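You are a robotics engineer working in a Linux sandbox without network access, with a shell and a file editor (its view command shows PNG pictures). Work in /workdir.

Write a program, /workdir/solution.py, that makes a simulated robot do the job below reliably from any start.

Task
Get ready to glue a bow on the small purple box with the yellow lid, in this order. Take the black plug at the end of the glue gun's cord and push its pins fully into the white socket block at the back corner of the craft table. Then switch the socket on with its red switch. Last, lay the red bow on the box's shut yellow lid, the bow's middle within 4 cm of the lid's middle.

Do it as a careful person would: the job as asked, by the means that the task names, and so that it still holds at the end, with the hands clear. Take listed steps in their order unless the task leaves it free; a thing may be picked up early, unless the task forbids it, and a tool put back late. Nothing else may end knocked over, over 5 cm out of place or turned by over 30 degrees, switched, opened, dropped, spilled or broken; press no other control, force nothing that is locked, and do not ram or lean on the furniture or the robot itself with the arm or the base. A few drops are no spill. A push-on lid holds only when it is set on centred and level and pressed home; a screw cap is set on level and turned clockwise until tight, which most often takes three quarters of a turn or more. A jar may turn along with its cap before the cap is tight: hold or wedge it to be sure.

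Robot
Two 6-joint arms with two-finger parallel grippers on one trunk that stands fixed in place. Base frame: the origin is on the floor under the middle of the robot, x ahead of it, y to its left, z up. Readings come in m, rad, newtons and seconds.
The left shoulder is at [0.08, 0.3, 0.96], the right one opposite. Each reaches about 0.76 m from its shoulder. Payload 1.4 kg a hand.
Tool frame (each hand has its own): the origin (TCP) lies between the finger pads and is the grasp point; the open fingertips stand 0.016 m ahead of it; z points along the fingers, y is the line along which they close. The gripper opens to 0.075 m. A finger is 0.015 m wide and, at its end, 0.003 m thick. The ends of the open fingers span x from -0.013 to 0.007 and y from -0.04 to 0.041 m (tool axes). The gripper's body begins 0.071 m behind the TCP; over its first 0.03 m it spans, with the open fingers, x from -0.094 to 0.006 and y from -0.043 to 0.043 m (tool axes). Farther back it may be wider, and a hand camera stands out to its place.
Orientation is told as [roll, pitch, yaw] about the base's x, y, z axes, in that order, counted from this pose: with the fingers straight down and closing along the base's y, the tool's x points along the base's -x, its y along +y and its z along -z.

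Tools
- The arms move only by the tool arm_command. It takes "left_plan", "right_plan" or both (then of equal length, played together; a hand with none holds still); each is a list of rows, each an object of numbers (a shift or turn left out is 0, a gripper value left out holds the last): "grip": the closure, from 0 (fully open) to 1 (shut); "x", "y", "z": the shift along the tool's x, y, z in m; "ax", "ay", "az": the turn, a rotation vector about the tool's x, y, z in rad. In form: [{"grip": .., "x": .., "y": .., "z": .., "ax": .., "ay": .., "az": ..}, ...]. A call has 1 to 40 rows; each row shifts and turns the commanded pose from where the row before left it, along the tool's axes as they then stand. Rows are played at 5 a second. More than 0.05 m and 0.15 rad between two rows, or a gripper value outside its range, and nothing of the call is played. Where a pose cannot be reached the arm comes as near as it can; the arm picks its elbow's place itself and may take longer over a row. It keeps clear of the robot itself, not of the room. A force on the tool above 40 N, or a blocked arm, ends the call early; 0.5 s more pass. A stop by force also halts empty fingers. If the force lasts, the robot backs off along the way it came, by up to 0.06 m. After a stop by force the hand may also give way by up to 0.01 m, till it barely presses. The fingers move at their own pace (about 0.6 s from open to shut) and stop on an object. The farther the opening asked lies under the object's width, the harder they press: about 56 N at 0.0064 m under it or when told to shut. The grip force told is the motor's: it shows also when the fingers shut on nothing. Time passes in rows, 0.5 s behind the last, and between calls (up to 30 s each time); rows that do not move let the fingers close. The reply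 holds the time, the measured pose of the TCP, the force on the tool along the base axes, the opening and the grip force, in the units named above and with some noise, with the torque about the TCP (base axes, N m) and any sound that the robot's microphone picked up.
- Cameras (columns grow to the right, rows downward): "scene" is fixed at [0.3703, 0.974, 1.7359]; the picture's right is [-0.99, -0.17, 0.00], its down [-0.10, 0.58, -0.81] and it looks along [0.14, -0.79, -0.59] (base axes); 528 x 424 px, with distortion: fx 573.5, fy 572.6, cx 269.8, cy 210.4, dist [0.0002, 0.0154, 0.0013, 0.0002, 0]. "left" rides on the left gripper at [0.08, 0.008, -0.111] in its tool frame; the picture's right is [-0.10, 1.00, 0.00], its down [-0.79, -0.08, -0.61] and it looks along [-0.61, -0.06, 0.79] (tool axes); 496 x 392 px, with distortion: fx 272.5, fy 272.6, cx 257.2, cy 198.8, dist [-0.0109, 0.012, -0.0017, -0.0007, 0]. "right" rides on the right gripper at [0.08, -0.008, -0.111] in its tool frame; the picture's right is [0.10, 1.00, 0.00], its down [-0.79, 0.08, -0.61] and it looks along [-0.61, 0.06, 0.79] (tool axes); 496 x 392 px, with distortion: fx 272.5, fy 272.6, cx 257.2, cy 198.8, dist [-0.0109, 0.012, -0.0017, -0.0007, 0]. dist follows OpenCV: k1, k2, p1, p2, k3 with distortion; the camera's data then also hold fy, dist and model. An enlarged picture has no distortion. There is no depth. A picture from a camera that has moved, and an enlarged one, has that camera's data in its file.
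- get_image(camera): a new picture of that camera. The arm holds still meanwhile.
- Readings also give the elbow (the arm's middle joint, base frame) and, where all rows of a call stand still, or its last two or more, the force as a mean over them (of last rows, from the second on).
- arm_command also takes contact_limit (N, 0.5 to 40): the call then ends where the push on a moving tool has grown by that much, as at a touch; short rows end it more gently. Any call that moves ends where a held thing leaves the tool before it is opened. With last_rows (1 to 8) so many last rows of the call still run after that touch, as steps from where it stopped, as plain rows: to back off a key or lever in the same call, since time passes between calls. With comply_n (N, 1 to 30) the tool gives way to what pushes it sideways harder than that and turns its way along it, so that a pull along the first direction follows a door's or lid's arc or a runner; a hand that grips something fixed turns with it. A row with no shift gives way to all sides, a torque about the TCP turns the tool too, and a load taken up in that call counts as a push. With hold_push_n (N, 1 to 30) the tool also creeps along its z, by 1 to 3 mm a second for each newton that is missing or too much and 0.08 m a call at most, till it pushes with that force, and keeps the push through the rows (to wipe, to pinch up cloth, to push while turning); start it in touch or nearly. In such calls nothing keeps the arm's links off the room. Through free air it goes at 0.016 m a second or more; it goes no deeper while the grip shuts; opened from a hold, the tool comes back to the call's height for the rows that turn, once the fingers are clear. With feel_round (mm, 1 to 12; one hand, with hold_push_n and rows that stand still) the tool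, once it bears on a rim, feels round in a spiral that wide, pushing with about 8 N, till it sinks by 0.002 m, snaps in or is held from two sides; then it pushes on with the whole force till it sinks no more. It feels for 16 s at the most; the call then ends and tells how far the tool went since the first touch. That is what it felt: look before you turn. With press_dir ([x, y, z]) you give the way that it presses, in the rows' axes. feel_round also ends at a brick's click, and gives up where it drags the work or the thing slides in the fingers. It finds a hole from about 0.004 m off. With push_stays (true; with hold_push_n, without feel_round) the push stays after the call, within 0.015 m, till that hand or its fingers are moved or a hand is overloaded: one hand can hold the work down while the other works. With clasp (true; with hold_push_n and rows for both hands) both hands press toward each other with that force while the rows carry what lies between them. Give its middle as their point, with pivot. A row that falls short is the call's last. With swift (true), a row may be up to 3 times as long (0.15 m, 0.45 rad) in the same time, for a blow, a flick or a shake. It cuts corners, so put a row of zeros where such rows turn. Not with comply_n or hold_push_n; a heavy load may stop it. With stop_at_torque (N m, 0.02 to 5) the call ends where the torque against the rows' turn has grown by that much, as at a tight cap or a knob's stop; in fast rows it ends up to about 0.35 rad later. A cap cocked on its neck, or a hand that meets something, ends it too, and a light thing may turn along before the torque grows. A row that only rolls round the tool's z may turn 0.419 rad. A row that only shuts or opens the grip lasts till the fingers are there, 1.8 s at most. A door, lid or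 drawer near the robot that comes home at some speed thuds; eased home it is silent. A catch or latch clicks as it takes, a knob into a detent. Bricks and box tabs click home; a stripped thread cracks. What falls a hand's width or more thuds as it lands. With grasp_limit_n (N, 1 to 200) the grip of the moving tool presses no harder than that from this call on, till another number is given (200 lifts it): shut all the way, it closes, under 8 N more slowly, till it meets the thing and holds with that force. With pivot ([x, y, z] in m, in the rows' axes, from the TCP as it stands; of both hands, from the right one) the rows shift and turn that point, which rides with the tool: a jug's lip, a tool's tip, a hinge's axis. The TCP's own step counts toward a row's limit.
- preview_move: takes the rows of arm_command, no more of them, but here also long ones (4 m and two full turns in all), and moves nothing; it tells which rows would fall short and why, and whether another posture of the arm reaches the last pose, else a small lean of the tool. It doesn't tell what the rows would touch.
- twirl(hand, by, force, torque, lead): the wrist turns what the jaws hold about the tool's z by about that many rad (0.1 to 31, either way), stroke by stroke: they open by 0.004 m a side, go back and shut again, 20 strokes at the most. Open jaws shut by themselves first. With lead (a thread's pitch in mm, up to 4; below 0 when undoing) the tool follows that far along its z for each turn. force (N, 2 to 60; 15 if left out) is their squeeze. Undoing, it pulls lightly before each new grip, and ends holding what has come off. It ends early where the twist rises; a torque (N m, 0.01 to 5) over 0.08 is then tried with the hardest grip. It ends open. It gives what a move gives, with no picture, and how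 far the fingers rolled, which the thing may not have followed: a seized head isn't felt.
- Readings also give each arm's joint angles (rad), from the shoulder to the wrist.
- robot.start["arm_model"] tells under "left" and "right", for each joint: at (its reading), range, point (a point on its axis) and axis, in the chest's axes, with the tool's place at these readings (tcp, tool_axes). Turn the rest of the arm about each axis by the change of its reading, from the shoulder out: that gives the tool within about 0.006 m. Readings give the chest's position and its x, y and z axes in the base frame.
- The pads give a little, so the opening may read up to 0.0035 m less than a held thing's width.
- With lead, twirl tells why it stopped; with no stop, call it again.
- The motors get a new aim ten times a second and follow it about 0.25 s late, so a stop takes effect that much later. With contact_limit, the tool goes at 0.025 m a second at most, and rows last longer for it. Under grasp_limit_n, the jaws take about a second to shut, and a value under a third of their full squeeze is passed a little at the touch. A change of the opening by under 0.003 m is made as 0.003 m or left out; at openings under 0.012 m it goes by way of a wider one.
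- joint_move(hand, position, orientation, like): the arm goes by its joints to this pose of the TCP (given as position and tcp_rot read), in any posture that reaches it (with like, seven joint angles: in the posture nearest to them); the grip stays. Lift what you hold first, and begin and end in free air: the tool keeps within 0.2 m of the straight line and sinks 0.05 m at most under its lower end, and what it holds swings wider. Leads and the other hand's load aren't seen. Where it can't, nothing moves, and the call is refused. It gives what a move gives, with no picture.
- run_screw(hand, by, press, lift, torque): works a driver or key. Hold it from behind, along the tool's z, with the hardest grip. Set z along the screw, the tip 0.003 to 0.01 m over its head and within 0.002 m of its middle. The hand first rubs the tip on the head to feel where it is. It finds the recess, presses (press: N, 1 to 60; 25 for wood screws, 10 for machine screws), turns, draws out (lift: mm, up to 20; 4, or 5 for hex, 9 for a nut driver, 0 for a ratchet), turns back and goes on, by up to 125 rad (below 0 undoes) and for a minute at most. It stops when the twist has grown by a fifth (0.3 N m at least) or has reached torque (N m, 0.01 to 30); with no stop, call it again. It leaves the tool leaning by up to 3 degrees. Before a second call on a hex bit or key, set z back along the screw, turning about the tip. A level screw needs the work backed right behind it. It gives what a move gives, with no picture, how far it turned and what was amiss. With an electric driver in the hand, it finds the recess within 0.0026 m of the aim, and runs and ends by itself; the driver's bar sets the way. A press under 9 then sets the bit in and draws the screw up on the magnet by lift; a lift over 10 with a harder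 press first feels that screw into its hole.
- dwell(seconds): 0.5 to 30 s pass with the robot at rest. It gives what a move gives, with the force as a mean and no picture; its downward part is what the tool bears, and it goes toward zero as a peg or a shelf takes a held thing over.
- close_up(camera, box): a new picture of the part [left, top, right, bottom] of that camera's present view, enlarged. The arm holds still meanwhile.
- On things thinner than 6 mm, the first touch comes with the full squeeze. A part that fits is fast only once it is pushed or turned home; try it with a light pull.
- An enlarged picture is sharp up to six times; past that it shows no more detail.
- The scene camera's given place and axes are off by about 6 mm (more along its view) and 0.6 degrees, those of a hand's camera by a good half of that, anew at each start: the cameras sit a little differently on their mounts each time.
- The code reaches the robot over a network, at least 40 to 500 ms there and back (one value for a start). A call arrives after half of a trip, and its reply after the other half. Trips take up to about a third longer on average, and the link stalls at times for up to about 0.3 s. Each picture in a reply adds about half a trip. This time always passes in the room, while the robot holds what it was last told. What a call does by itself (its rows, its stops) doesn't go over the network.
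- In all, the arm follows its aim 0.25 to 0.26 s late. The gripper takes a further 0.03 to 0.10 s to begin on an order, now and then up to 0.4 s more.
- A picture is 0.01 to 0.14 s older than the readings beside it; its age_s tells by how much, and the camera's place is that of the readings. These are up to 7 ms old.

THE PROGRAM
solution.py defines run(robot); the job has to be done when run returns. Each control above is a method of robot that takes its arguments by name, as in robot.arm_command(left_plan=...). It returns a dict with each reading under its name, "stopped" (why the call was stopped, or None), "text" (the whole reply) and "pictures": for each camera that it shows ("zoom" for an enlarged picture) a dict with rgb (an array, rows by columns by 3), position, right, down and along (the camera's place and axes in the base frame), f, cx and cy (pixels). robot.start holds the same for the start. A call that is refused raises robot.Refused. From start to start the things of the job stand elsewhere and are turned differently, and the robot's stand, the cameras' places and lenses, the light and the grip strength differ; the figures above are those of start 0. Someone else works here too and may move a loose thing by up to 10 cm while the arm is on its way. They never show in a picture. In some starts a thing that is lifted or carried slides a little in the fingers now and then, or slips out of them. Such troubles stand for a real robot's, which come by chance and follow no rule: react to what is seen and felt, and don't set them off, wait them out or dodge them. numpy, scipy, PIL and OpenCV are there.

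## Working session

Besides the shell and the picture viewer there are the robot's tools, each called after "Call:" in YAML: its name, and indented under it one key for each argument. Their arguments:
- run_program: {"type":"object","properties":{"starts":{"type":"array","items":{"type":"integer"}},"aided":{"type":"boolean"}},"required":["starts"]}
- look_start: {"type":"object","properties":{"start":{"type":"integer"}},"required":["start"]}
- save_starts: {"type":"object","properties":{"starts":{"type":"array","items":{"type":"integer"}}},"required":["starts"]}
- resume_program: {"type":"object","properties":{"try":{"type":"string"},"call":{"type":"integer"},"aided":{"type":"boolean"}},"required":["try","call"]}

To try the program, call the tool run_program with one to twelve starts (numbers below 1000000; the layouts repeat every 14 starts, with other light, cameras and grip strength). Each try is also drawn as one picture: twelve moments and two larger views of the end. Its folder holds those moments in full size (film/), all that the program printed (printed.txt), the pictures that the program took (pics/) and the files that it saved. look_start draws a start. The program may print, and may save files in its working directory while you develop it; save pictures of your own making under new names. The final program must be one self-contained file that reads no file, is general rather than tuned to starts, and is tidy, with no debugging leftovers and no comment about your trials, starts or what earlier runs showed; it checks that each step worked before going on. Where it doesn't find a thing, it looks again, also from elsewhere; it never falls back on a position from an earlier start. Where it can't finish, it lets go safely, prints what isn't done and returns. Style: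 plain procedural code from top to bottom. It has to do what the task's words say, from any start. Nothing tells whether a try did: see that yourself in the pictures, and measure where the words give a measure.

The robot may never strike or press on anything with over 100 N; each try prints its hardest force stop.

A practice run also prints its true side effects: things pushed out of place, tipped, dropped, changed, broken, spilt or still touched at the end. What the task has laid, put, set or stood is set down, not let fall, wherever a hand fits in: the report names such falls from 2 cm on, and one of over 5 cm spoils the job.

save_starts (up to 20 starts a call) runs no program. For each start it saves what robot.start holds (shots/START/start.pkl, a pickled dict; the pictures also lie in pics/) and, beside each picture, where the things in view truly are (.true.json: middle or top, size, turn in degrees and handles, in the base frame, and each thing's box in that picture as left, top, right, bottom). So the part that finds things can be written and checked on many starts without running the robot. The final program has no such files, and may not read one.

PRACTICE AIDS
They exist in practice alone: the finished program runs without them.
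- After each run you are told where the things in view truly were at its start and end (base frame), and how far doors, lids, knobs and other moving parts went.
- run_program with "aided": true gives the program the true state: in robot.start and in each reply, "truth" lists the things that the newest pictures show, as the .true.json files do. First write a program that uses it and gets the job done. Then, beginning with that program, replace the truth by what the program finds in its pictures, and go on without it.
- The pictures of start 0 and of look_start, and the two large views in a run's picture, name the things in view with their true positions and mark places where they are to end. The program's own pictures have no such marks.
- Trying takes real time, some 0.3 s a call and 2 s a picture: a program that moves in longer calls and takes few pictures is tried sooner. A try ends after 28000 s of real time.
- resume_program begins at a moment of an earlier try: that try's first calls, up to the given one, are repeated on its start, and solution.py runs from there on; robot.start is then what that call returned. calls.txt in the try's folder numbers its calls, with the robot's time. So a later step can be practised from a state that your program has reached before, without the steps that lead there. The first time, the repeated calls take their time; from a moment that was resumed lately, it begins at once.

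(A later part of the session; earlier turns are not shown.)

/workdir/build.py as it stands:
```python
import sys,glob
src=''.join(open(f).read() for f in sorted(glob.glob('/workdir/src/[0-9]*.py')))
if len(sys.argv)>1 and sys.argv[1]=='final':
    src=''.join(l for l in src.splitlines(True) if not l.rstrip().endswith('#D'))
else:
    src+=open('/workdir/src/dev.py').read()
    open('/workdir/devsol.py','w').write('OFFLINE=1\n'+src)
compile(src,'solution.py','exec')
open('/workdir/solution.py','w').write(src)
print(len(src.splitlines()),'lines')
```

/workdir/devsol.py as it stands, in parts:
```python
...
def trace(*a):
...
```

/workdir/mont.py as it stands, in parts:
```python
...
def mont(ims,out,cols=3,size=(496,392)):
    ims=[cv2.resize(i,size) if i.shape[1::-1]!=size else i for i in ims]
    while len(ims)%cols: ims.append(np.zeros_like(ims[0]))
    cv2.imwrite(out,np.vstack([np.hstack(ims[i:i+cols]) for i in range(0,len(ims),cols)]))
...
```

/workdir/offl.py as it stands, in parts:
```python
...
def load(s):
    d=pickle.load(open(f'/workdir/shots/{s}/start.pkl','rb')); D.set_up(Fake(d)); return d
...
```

View /workdir/runs/026_start201/film.png

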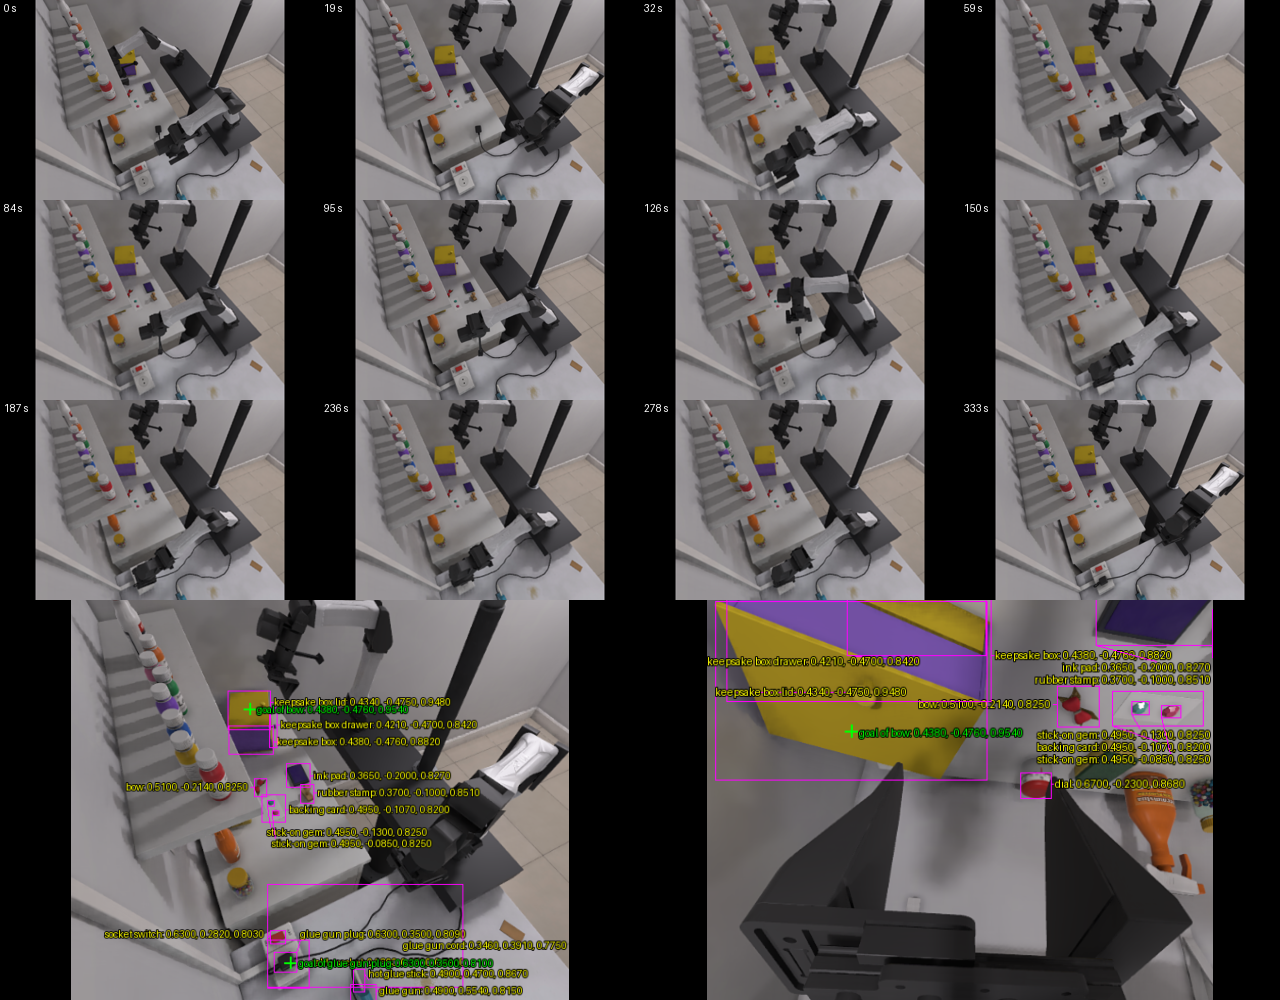

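```bash
cd /workdir && python3 build.py && cat resume.py && cat pr.sh
```

```text
1438 lines
"""resume.py RUN N  < body  : solution.py whose run() restores the state at probe call N and runs body"""
import sys,pickle,base64,zlib,subprocess,re,numpy as np
run,n=sys.argv[1],int(sys.argv[2])
subprocess.run(['python3','build.py'])
P=pickle.load(open(f'runs/{run}/probes.pkl','rb'))
ps=[p for p in P if p['n']<=n]
socket=[p['a'][0] for p in ps if p['fn']=='fit_socket']
pl=[p for p in ps if p['fn']=='fit_plug']
import glob,json
cams={}
for c in ('left','right','scene'):
    import cv2
    j=json.load(open(f'runs/{run}/pics/000_{c}.json')); im=cv2.imread(f'runs/{run}/pics/000_{c}.png')
    d=pickle.load(open(f"shots/{int(run.split('start')[1])%14}/start.pkl",'rb'))['pictures'][c]
    d=dict(d,rgb=im*0); d.update({k:j[k] for k in d if k in j}); cams[c]=d
print('arms from call',ps[-1]['n'])
blob=base64.b64encode(zlib.compress(pickle.dumps(dict(arms=ps[-1]['arms'],socket=socket[-1] if socket else None,cams=cams,plug=(pl[-1]['out'][0],{k:v for k,v in pl[-1]['view'].items() if k!='rgb'}) if pl else None)))).decode()
body=''.join('        '+l for l in sys.stdin)
s=open('solution.py').read()+f'''
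def run(robot):
    import base64, zlib
    globals()['VERBOSE'] = True
    robot = Recorder(robot); robot.n = {n}
    B = pickle.loads(zlib.decompress(base64.b64decode("{blob}")))
    state.update(robot.start, robot=robot, cameras=B['cams']); arms.update(B['arms']); socket = B['socket']
    call('dwell', seconds=0.5)
    if B['plug']:
        (c, A), v = B['plug']; p, R = tool_of(v); held = (R.T @ (c - p), R.T @ A)
    try:
{body}
    except GiveUp as reason:
        print('not done:', reason)
    finally:
        robot.save()
'''
compile(s,'s','exec'); open('solution.py','w').write(s)
#!/bin/bash
# pr.sh RUN [regex]
grep -E "${2:-.}" runs/$1/trace.txt | grep -v -E "^#[0-9]+ (  red|see_lid|fit_lid|lid |see_bow)" | cut -c1-${3:-170}
```

Call:
run_program:
  starts: [201,207,204]
  aided: true

```text
start 201: the program ran to its end; ended at 246 s after 148 calls; force stops 0; side effects: none; picture: runs/027_start201/film.png
truly, at the start (base frame, m): glue gun plug middle [0.445, 0.138, 0.841], turned 163.0 degrees; table socket middle [0.63, 0.35, 0.791], turned -90.0 degrees; socket switch middle [0.63, 0.282, 0.803], turned to -11.0 degrees (shut -11.0, open 11.0); bow middle [0.51, -0.214, 0.825], turned 48.0 degrees; keepsake box middle [0.438, -0.476, 0.882], turned -108.0 degrees; ink pad middle [0.365, -0.2, 0.827], turned -93.0 degrees; stick-on gem middle [0.495, -0.13, 0.825], turned -90.0 degrees; glue gun cord middle [0.27, 0.37, 0.769]; dial middle [0.67, -0.23, 0.868], turned to 0.0 degrees (shut 0.0, open 355.0); kitchen timer middle [0.67, -0.23, 0.837], turned -90.0 degrees; hot glue stick middle [0.49, 0.47, 0.867], slid to 0.0 (shut 0.0, open 0.049); keepsake box drawer middle [0.421, -0.47, 0.842], slid to 0.0 (shut 0.0, open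 0.095); backing card middle [0.495, -0.107, 0.82], turned -90.0 degrees; keepsake box lid middle [0.434, -0.475, 0.948], turned to -0.0 degrees (shut 0.0, open 110.0); top craft chest drawer middle [0.452, -0.18, 0.697], slid to 0.0 (shut 0.0, open 0.353); stick-on gem middle [0.495, -0.085, 0.825], turned -90.0 degrees
truly, at the end (base frame, m): glue gun plug middle [0.63, 0.35, 0.804], turned -90.0 degrees; table socket middle [0.63, 0.35, 0.791], turned -90.0 degrees; socket switch middle [0.63, 0.282, 0.803], turned to 11.0 degrees (shut -11.0, open 11.0); bow middle [0.429, -0.474, 0.956], turned -62.0 degrees; keepsake box middle [0.437, -0.477, 0.882], turned -108.0 degrees; keepsake box lid middle [0.433, -0.476, 0.948], turned to -0.0 degrees (shut 0.0, open 110.0); keepsake box drawer middle [0.42, -0.471, 0.842], slid to 0.0 (shut 0.0, open 0.095); hot glue stick middle [0.49, 0.47, 0.867], slid to 0.0 (shut 0.0, open 0.049); ink pad middle [0.365, -0.2, 0.827], turned -93.0 degrees; glue gun cord middle [0.292, 0.388, 0.765]; glue gun middle [0.49, 0.554, 0.815], turned 90.0 degrees; rubber stamp middle [0.37, -0.1, 0.851], turned -82.0 degrees; glue gun trigger middle [0.49, 0.547, 0.807], turned to -0.0 degrees (shut 0.0, open 24.0); stick-on gem middle [0.495, -0.13, 0.825], turned -90.0 degrees; backing card middle [0.495, -0.107, 0.82], turned -90.0 degrees; stick-on gem middle [0.495, -0.085, 0.825], turned -90.0 degrees
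truly, parts that move: socket switch turns from -11 (shut) to 11 (open) degrees: -11 at the start, -11 to 11 on the way, 11 at the end; dial turns from 0 (shut) to 355 (open) degrees: 0 at the start, 0 to 0 on the way, 0 at the end; hot glue stick slides from 0 (shut) to 49 (open) mm: 0 at the start, 0 to 0 on the way, 0 at the end; keepsake box drawer slides from 0 (shut) to 95 (open) mm: 0 at the start, 0 to 0 on the way, 0 at the end; keepsake box lid turns from 0 (shut) to 110 (open) degrees: -0 at the start, -0 to -0 on the way, -0 at the end; top craft chest drawer slides from 0 (shut) to 353 (open) mm: 0 at the start, 0 to 0 on the way, 0 at the end; glue gun trigger turns from 0 (shut) to 24 (open) degrees: -0 at the start, -0 to -0 on the way, -0 at the end; small spray bottle trigger turns from 0 (shut) to 20 (open) degrees: -0 at the start, -0 to -0 on the way, -0 at the end
All done.

start 207: the program ran to its end; ended at 197 s after 154 calls; force stops 0; side effects: none; picture: runs/027_start207/film.png
truly, at the start (base frame, m): glue gun plug middle [0.537, 0.111, 0.841], turned 43.0 degrees; table socket middle [0.63, 0.35, 0.791], turned -90.0 degrees; socket switch middle [0.63, 0.282, 0.803], turned to -11.0 degrees (shut -11.0, open 11.0); bow middle [0.537, -0.234, 0.825], turned -78.0 degrees; keepsake box middle [0.501, -0.416, 0.882], turned 112.0 degrees; ink pad middle [0.365, -0.2, 0.827], turned -93.0 degrees; rubber stamp middle [0.37, -0.1, 0.851], turned -82.0 degrees; stick-on gem middle [0.495, -0.13, 0.825], turned -90.0 degrees; glue gun cord middle [0.314, 0.202, 0.788]; backing card middle [0.495, -0.107, 0.82], turned -90.0 degrees; stick-on gem middle [0.495, -0.085, 0.825], turned -90.0 degrees; hot glue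 stick middle [0.49, 0.47, 0.867], slid to 0.0 (shut 0.0, open 0.049); top craft chest drawer middle [0.452, -0.18, 0.697], slid to 0.0 (shut 0.0, open 0.353); keepsake box drawer middle [0.518, -0.409, 0.842], slid to 0.0 (shut 0.0, open 0.095); keepsake box lid middle [0.505, -0.415, 0.948], turned to -0.0 degrees (shut 0.0, open 110.0); glue gun middle [0.49, 0.554, 0.815], turned 90.0 degrees
truly, at the end (base frame, m): glue gun plug middle [0.63, 0.35, 0.805], turned 90.0 degrees; table socket middle [0.63, 0.35, 0.791], turned -90.0 degrees; socket switch middle [0.63, 0.282, 0.803], turned to 11.0 degrees (shut -11.0, open 11.0); bow middle [0.505, -0.423, 0.956], turned -21.0 degrees; keepsake box middle [0.501, -0.418, 0.882], turned 112.0 degrees; keepsake box lid middle [0.504, -0.417, 0.948], turned to -0.0 degrees (shut 0.0, open 110.0); ink pad middle [0.365, -0.2, 0.827], turned -93.0 degrees; glue gun cord middle [0.392, 0.29, 0.795]; keepsake box drawer middle [0.518, -0.411, 0.842], slid to 0.0002 (shut 0.0, open 0.095); rubber stamp middle [0.37, -0.1, 0.851], turned -82.0 degrees; stick-on gem middle [0.495, -0.13, 0.825], turned -90.0 degrees; backing card middle [0.495, -0.107, 0.82], turned -90.0 degrees; stick-on gem middle [0.495, -0.085, 0.825], turned -90.0 degrees; dial middle [0.67, -0.23, 0.868], turned to 0.0 degrees (shut 0.0, open 355.0); top craft chest drawer middle [0.452, -0.18, 0.697], slid to 0.0 (shut 0.0, open 0.353); kitchen timer middle [0.67, -0.23, 0.837], turned -90.0 degrees
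truly, parts that move: socket switch turns from -11 (shut) to 11 (open) degrees: -11 at the start, -11 to 11 on the way, 11 at the end; hot glue stick slides from 0 (shut) to 49 (open) mm: 0 at the start, 0 to 0 on the way, 0 at the end; top craft chest drawer slides from 0 (shut) to 353 (open) mm: 0 at the start, 0 to 0 on the way, 0 at the end; keepsake box drawer slides from 0 (shut) to 95 (open) mm: 0 at the start, 0 to 0.2 on the way, 0.2 at the end; keepsake box lid turns from 0 (shut) to 110 (open) degrees: -0 at the start, -0 to -0 on the way, -0 at the end; glue gun trigger turns from 0 (shut) to 24 (open) degrees: -0 at the start, -0 to -0 on the way, -0 at the end; small spray bottle trigger turns from 0 (shut) to 20 (open) degrees: -0 at the start, -0 to -0 on the way, -0 at the end; dial turns from 0 (shut) to 355 (open) degrees: 0 at the start, 0 to 0 on the way, 0 at the end
All done.

start 204: the program ran to its end; ended at 221 s after 171 calls; force stops 0; side effects: none; picture: runs/027_start204/film.png
truly, at the start (base frame, m): glue gun plug middle [0.424, 0.13, 0.841], turned -133.0 degrees; table socket middle [0.68, 0.35, 0.791], turned -90.0 degrees; socket switch middle [0.68, 0.282, 0.803], turned to -11.0 degrees (shut -11.0, open 11.0); bow middle [0.636, -0.24, 0.825], turned -74.0 degrees; keepsake box middle [0.502, -0.421, 0.882], turned -98.0 degrees; ink pad middle [0.415, -0.2, 0.827], turned -93.0 degrees; glue gun cord middle [0.275, 0.386, 0.772]; keepsake box drawer middle [0.484, -0.419, 0.842], slid to 0.0 (shut 0.0, open 0.095); hot glue stick middle [0.54, 0.47, 0.867], slid to 0.0 (shut 0.0, open 0.049); rubber stamp middle [0.42, -0.1, 0.851], turned -82.0 degrees; keepsake box lid middle [0.498,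 -0.42, 0.948], turned to -0.0 degrees (shut 0.0, open 110.0); glue gun middle [0.54, 0.554, 0.815], turned 90.0 degrees; glue gun trigger middle [0.54, 0.547, 0.807], turned to -0.0 degrees (shut 0.0, open 24.0); top craft chest drawer middle [0.502, -0.18, 0.697], slid to 0.0 (shut 0.0, open 0.353); stick-on gem middle [0.545, -0.13, 0.825], turned -90.0 degrees; backing card middle [0.545, -0.107, 0.82], turned -90.0 degrees
truly, at the end (base frame, m): glue gun plug middle [0.68, 0.35, 0.805], turned -90.0 degrees; table socket middle [0.68, 0.35, 0.791], turned -90.0 degrees; socket switch middle [0.68, 0.282, 0.803], turned to 11.0 degrees (shut -11.0, open 11.0); bow middle [0.515, -0.441, 0.956], turned -54.0 degrees; keepsake box middle [0.504, -0.423, 0.882], turned -98.0 degrees; keepsake box lid middle [0.5, -0.422, 0.948], turned to -0.0 degrees (shut 0.0, open 110.0); keepsake box drawer middle [0.486, -0.42, 0.842], slid to 0.0 (shut 0.0, open 0.095); ink pad middle [0.415, -0.2, 0.827], turned -93.0 degrees; glue gun cord middle [0.359, 0.418, 0.767]; hot glue stick middle [0.54, 0.47, 0.867], slid to 0.0 (shut 0.0, open 0.049); rubber stamp middle [0.42, -0.1, 0.851], turned -82.0 degrees; glue gun middle [0.54, 0.554, 0.815], turned 90.0 degrees; glue gun trigger middle [0.54, 0.547, 0.807], turned to -0.0 degrees (shut 0.0, open 24.0); stick-on gem middle [0.545, -0.13, 0.825], turned -90.0 degrees; backing card middle [0.545, -0.107, 0.82], turned -90.0 degrees; stick-on gem middle [0.545, -0.085, 0.825], turned -90.0 degrees
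truly, parts that move: socket switch turns from -11 (shut) to 11 (open) degrees: -11 at the start, -11 to 11 on the way, 11 at the end; keepsake box drawer slides from 0 (shut) to 95 (open) mm: 0 at the start, 0 to 0 on the way, 0 at the end; hot glue stick slides from 0 (shut) to 49 (open) mm: 0 at the start, 0 to 0 on the way, 0 at the end; keepsake box lid turns from 0 (shut) to 110 (open) degrees: -0 at the start, -0 to -0 on the way, -0 at the end; glue gun trigger turns from 0 (shut) to 24 (open) degrees: -0 at the start, -0 to -0 on the way, -0 at the end; top craft chest drawer slides from 0 (shut) to 353 (open) mm: 0 at the start, 0 to 0 on the way, 0 at the end; small spray bottle trigger turns from 0 (shut) to 20 (open) degrees: -0 at the start, -0 to -0 on the way, -0 at the end; dial turns from 0 (shut) to 355 (open) degrees: 0 at the start, 0 to 0 on the way, 0 at the end
All done.
```

```bash
cd /workdir/runs/026_start201/pics && python3 ../../../mont.py 5 041_zoom.png 043_zoom.png 050_zoom.png 081_zoom.png 085_zoom.png 102_zoom.png 108_zoom.png 140_zoom.png 145_zoom.png 147_zoom.png 149_zoom.png 157_zoom.png 179_zoom.png 220_zoom.png 243_zoom.png; ls -la pics/a.png ../../../pics/a.png; cat ../../../mont.py
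```

```text
-rw-r--r-- 1 agent agent 3270535 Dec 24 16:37 ../../../pics/a.png
import cv2,glob,numpy as np,sys
def mont(ims,out,cols=3,size=(496,392)):
    ims=[cv2.resize(i,size) if i.shape[1::-1]!=size else i for i in ims]
    while len(ims)%cols: ims.append(np.zeros_like(ims[0]))
    cv2.imwrite(out,np.vstack([np.hstack(ims[i:i+cols]) for i in range(0,len(ims),cols)]))
if __name__=='__main__':
    cols=int(sys.argv[1]); ims=[]
    for f in sys.argv[2:]:
        i=cv2.imread(f); cv2.putText(i,f.split('/')[-1][:-4],(4,16),0,0.5,(0,255,255),1); ims.append(i)
    mont(ims,'/workdir/pics/a.png',cols)ls: cannot access 'pics/a.png': No such file or directory
```

View /workdir/pics/a.png

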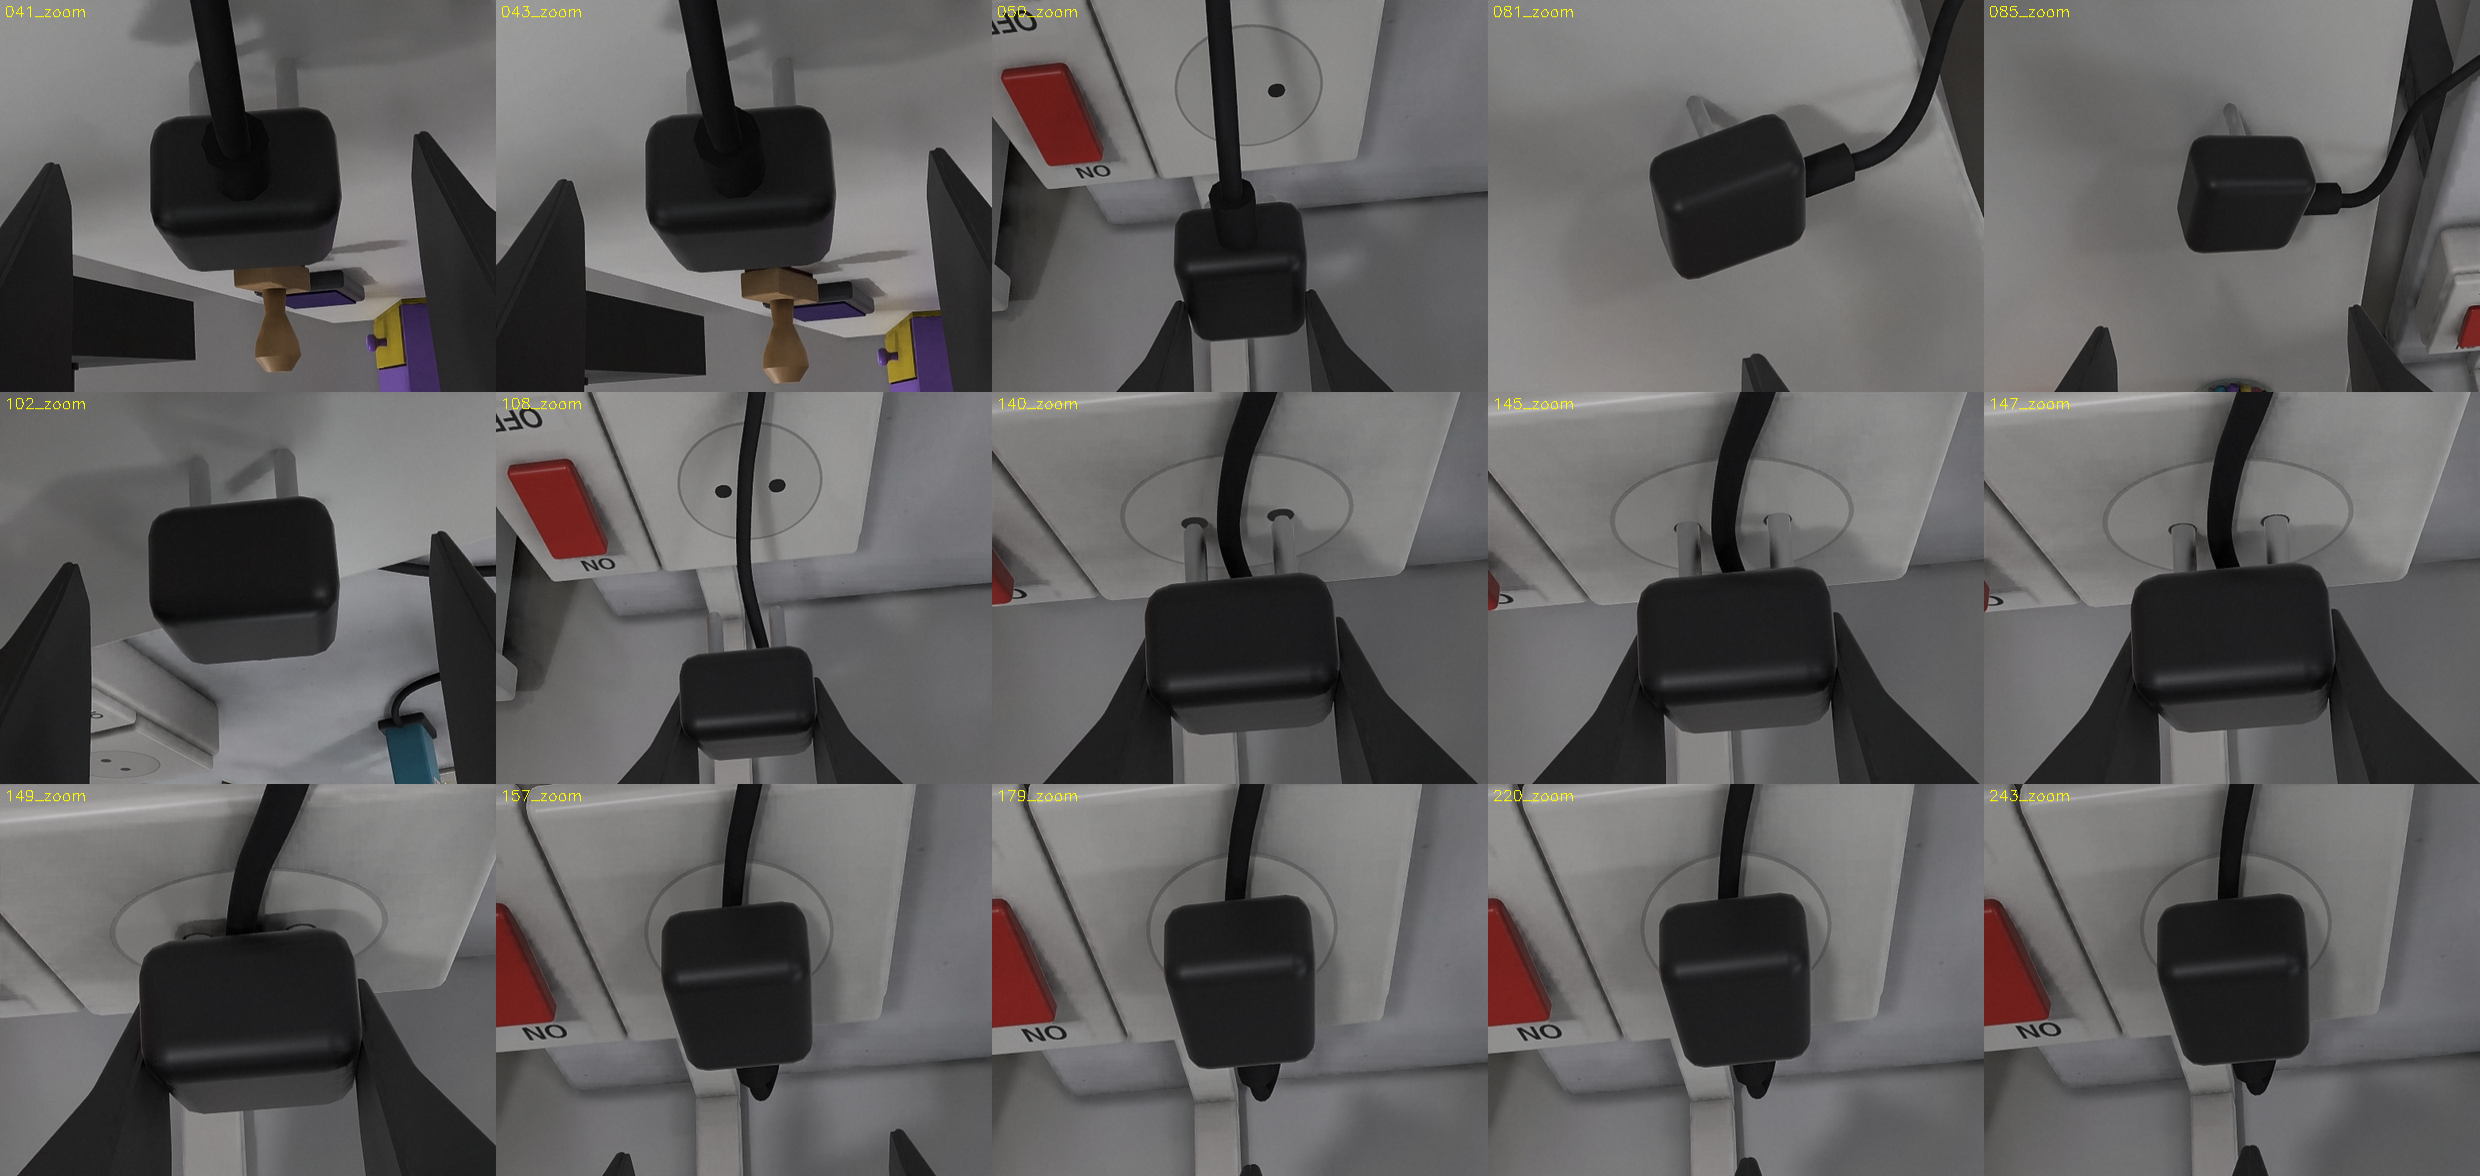

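```bash
cd /workdir
cat > /tmp/cord.py <<'E'
import pickle,glob,re,cv2,numpy as np,sys
from mont import mont
ims=[]
for f in sorted(glob.glob('runs/0[12][0-9]_*/trace.txt')):
    L=open(f).read().split('\n')
    ch=[l for l in L if re.match(r'#\d+ choice',l)]
    end=open(f.replace('trace.txt','calls.txt')).read()
    if not ch or f<'runs/021': continue
    side=ch[-1].split()[2]
    if side!=sys.argv[1]: continue
    n0=int(ch[-1].split()[0][1:])
    tips=[int(l.split()[0][1:]) for l in L if re.match(r'#\d+ tips',l) and int(l.split()[0][1:])>n0]
    if not tips: continue
    P=pickle.load(open(f.replace('trace.txt','probes.pkl'),'rb'))
    for n in (tips[0],tips[-3]):
        p=[p for p in P if p['n']==n][0]
        im=np.ascontiguousarray(p['view']['rgb'][...,::-1]); cv2.putText(im,f[5:-10]+' #%d'%n,(4,24),0,0.8,(0,255,255),2); ims.append(im)
print(len(ims))
mont(ims[:36],'pics/a.png',6,(330,261))
E
PYTHONPATH=.:$PYTHONPATH python3 /tmp/cord.py 180
```

```text
28
```

View /workdir/pics/a.png

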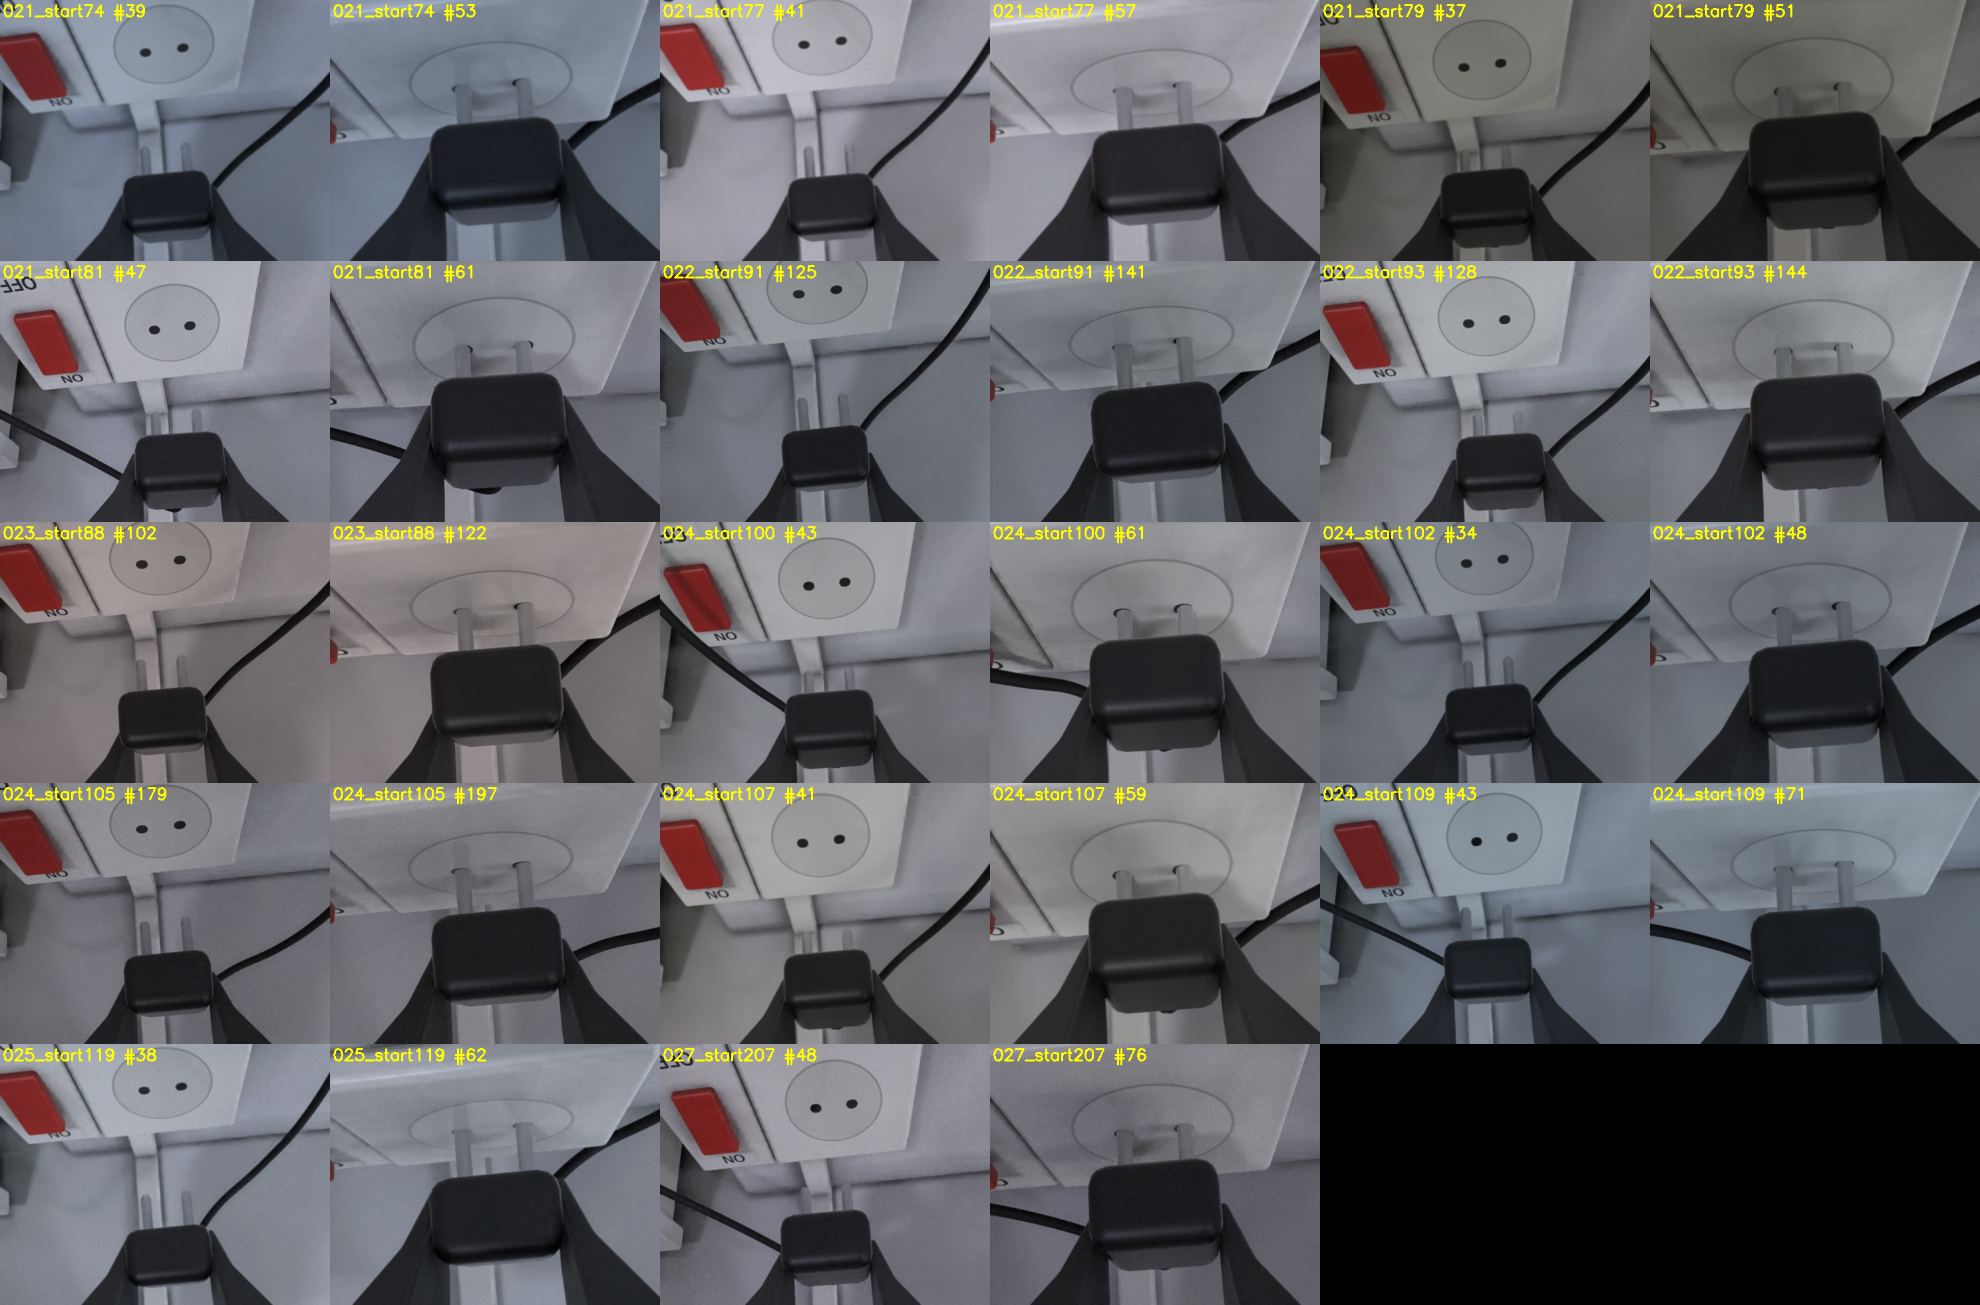

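```bash
cd /workdir/runs/026_start207 && awk '{printf "%s:%s ", $1, substr($4,1,5)}' calls.txt | cut -c1-3000; echo; ls pics | grep png | tr '\n' ' '; cd /workdir; ./pr.sh 027_start207 'bow|laid|touched|gap|down' | tail -22
```

```text
1:get_i 2:arm_c 3:arm_c 4:arm_c 5:joint 6:get_i 7:arm_c 8:arm_c 9:arm_c 10:joint 11:get_i 12:close 13:arm_c 14:arm_c 15:close 16:get_i 17:close 18:close 19:arm_c 20:arm_c 21:arm_c 22:get_i 23:close 24:close 25:arm_c 26:arm_c 27:close 28:arm_c 29:arm_c 30:arm_c 31:arm_c 32:close 33:arm_c 34:close 35:arm_c 36:close 37:arm_c 38:close 39:arm_c 40:close 41:arm_c 42:close 43:arm_c 44:arm_c 45:arm_c 46:arm_c 47:close 48:arm_c 49:close 50:arm_c 51:close 52:arm_c 53:close 54:arm_c 55:close 56:arm_c 57:close 58:arm_c 59:close 60:arm_c 61:close 62:arm_c 63:close 64:arm_c 65:close 66:arm_c 67:close 68:arm_c 69:close 70:arm_c 71:close 72:arm_c 73:arm_c 74:arm_c 75:joint 76:arm_c 77:close 78:arm_c 79:close 80:arm_c 81:arm_c 82:arm_c 83:arm_c 84:arm_c 85:arm_c 86:arm_c 87:arm_c 88:close 89:arm_c 90:arm_c 91:arm_c 92:get_i 93:arm_c 94:get_i 95:get_i 96:close 97:arm_c 98:arm_c 99:close 100:arm_c 101:arm_c 102:arm_c 103:arm_c 104:close 105:arm_c 106:close 107:arm_c 108:get_i 109:arm_c 110:arm_c 111:get_i 112:get_i 113:close 114:arm_c 115:arm_c 116:close 117:get_i 118:close 119:arm_c 120:arm_c 121:arm_c 122:arm_c 123:close 124:arm_c 125:get_i 126:arm_c 127:arm_c 128:get_i 129:get_i 130:close 131:arm_c 132:arm_c 133:close 134:get_i 135:close 136:get_i 137:close 138:arm_c 139:arm_c 140:arm_c 141:close 142:get_i 143:close 144:get_i 145:close 146:arm_c 147:arm_c 148:arm_c 149:close 150:arm_c 151:arm_c 152:arm_c 153:arm_c 154:close 155:arm_c 156:close 157:arm_c 158:arm_c 159:arm_c 160:arm_c 161:arm_c 162:arm_c 163:arm_c 164:arm_c 165:arm_c 166:arm_c 167:arm_c 168:arm_c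 169:arm_c 170:arm_c 171:close 172:arm_c 173:arm_c 174:arm_c 175:arm_c 176:arm_c 177:arm_c 178:arm_c 179:arm_c 180:arm_c 181:arm_c 182:arm_c 183:arm_c 184:arm_c 185:arm_c 186:close 187:arm_c 188:arm_c 189:arm_c 190:get_i 191:arm_c 192:get_i 193:arm_c 194:arm_c 195:arm_c 196:arm_c 197:arm_c 198:arm_c 199:arm_c 200:arm_c 201:arm_c 202:arm_c 203:arm_c 204:arm_c 205:arm_c 206:arm_c 207:arm_c 208:get_i 209:arm_c 210:get_i 211:arm_c 

000_left.png 000_right.png 000_scene.png 001_right.png 007_left.png 013_scene.png 014_zoom.png 017_zoom.png 018_scene.png 019_zoom.png 020_zoom.png 026_left.png 027_zoom.png 028_zoom.png 032_zoom.png 038_zoom.png 041_zoom.png 043_zoom.png 045_zoom.png 047_zoom.png 050_zoom.png 056_zoom.png 059_zoom.png 061_zoom.png 063_zoom.png 065_zoom.png 068_zoom.png 070_zoom.png 072_zoom.png 074_zoom.png 077_zoom.png 079_zoom.png 081_zoom.png 084_zoom.png 091_zoom.png 093_zoom.png 104_zoom.png 109_scene.png 111_right.png 112_scene.png 113_zoom.png 116_zoom.png 122_zoom.png 125_zoom.png 127_scene.png 131_right.png 132_scene.png 133_zoom.png 136_zoom.png 137_right.png 138_zoom.png 144_zoom.png 146_scene.png 149_right.png 150_scene.png 151_zoom.png 154_zoom.png 155_right.png 156_zoom.png 157_scene.png 158_zoom.png 162_zoom.png 163_right.png 164_zoom.png 165_scene.png 166_zoom.png 170_zoom.png 176_zoom.png 178_zoom.png 194_zoom.png 210_zoom.png 215_right.png 217_right.png 235_scene.png 237_right.png #44 gap 0.035 54.100
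#104 laid None False
#109 bow grasp -83.016 0 25
#114 bow error [5.0 4.5 -64.8]
#116 bow error [-0.8 2.7 -30.2]
#128 down [27.0 26.6 25.7 10.1 5.2 1.8 1.1 0.8 0.7 0.4 0.2 -0.6]
#129 touched [0.538 -0.232 0.821] [0.538 -0.232 0.827]
#130 bow error [-0.4 1.8 0.1]
#131 gap 0.018 14.900
#147 down [13.6 9.5 6.0 5.6 1.7 1.5 1.2 0.9 0.6 0.4 0.2]
#153 laid [-1.5 -5.8 7.0] True
```

View /workdir/runs/026_start207/film.png

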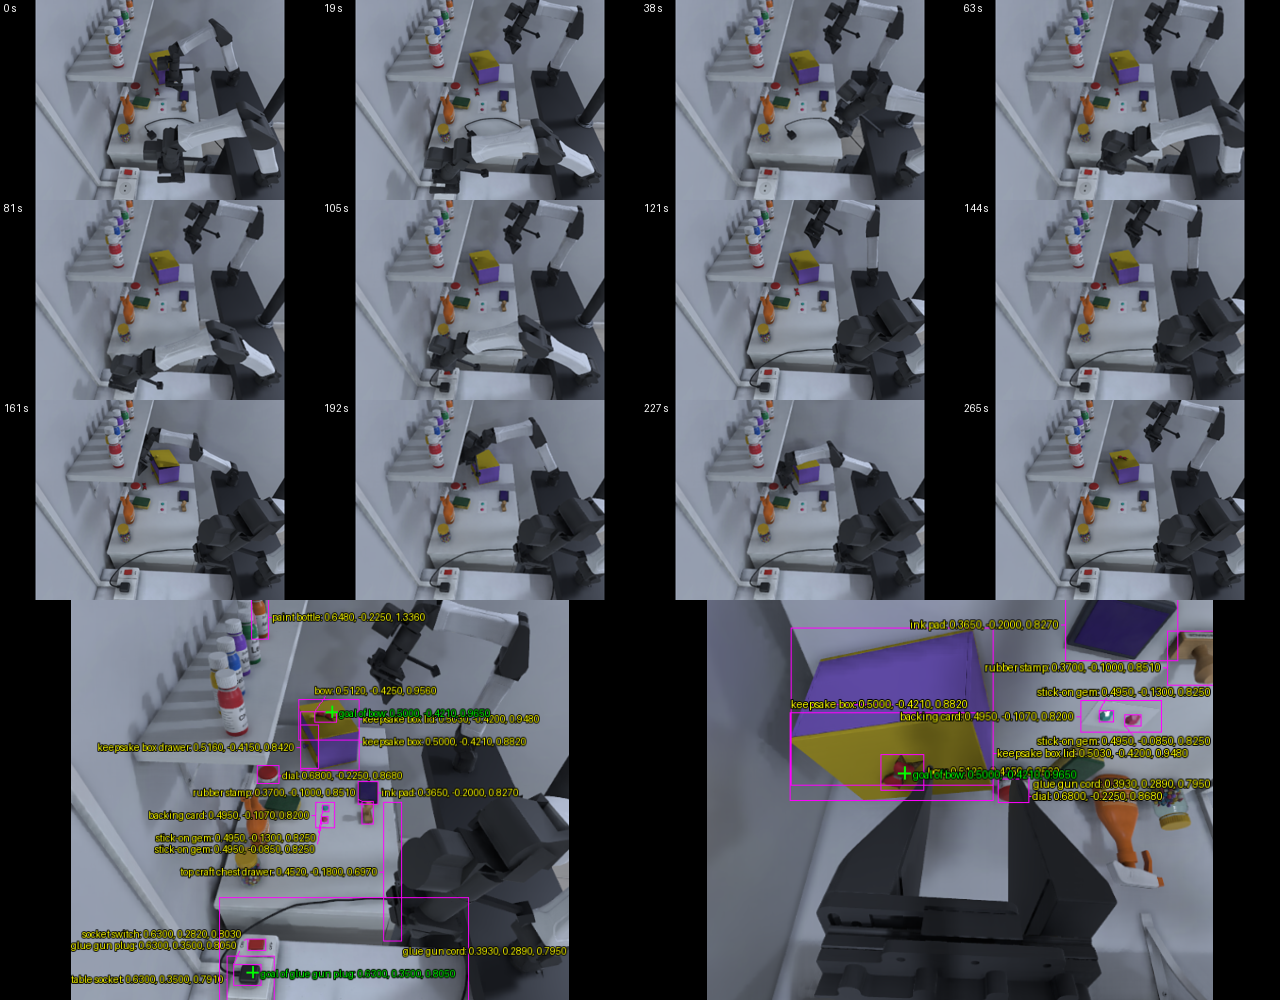

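```bash
cd /workdir/runs/026_start207/pics && python3 ../../../mont.py 5 112_scene.png 113_zoom.png 116_zoom.png 122_zoom.png 125_zoom.png 133_zoom.png 136_zoom.png 137_right.png 138_zoom.png 144_zoom.png 151_zoom.png 154_zoom.png 156_zoom.png 158_zoom.png 166_zoom.png; python3 -c "
import cv2; i=cv2.imread('/workdir/pics/a.png'); cv2.imwrite('/workdir/pics/a.png',cv2.resize(i,None,fx=.75,fy=.75,interpolation=cv2.INTER_AREA))"
```

```text
(no output)
```

View /workdir/pics/a.png

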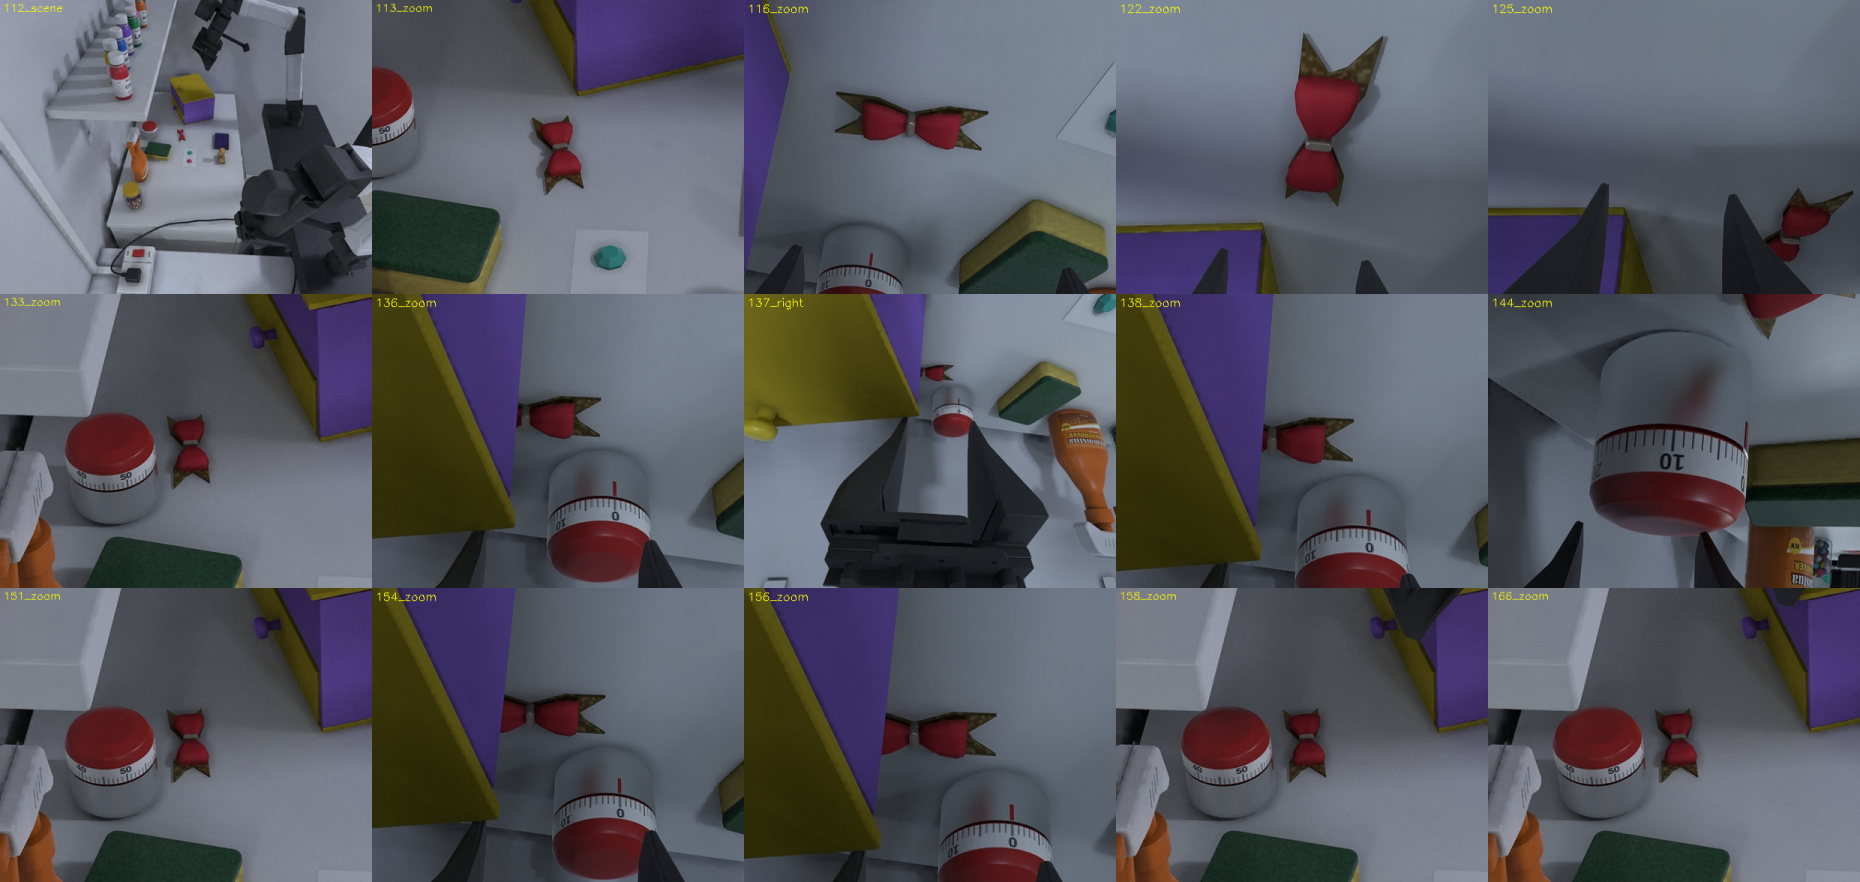

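```bash
cd /workdir
sed -n 118,130p runs/026_start207/calls.txt; ls runs/026_start207/film; python3 - <<'E'
import cv2,glob
fs=sorted(glob.glob('runs/026_start207/film/*.png')); print(fs)
E
python3 -c "
import json
for n in ('138_zoom','144_zoom','146_scene'): print(open('runs/026_start207/pics/'+n+'.json').read().replace('\n','').replace(' ','')[:400])"
```

```text
118 151.0 s close_up
119 153.8 s arm_command
120 155.0 s arm_command
121 157.8 s arm_command
122 159.4 s arm_command
123 159.5 s close_up
124 161.2 s arm_command
125 161.3 s get_image
126 165.5 s arm_command
127 169.2 s arm_command
128 169.2 s get_image
129 171.9 s get_image
130 172.1 s close_up
00_0s.png
01_19s.png
02_38s.png
03_63s.png
04_81s.png
05_105s.png
06_121s.png
07_144s.png
08_161s.png
09_192s.png
10_227s.png
11_265s.png
['runs/026_start207/film/00_0s.png', 'runs/026_start207/film/01_19s.png', 'runs/026_start207/film/02_38s.png', 'runs/026_start207/film/03_63s.png', 'runs/026_start207/film/04_81s.png', 'runs/026_start207/film/05_105s.png', 'runs/026_start207/film/06_121s.png', 'runs/026_start207/film/07_144s.png', 'runs/026_start207/film/08_161s.png', 'runs/026_start207/film/09_192s.png', 'runs/026_start207/film/10_227s.png', 'runs/026_start207/film/11_265s.png']
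{"position":[0.4148,-0.3006,1.0244],"right":[-0.1813,0.9834,0.003],"down":[0.3897,0.069,0.9183],"along":[0.9029,0.1676,-0.3957],"f":750.3,"cx":256.5,"cy":450.5,"age_s":0.126}
{"position":[0.599,-0.3572,0.9246],"right":[-0.8319,0.5453,-0.1031],"down":[-0.0666,0.0863,0.994],"along":[0.5509,0.8338,-0.0355],"f":506.3,"cx":198.6,"cy":368.6,"age_s":0.127}
{"position":[0.4592,0.6166,1.6225],"right":[-0.9983,-0.0577,0.0],"down":[-0.0413,0.7153,-0.6976],"along":[0.0403,-0.6964,-0.7165],"f":384.4,"cx":269.8,"cy":210.4,"fy":383.8,"dist":[0.0002,0.0154,0.0013,0.0002,0],"model":"radial","age_s":0.124}
```

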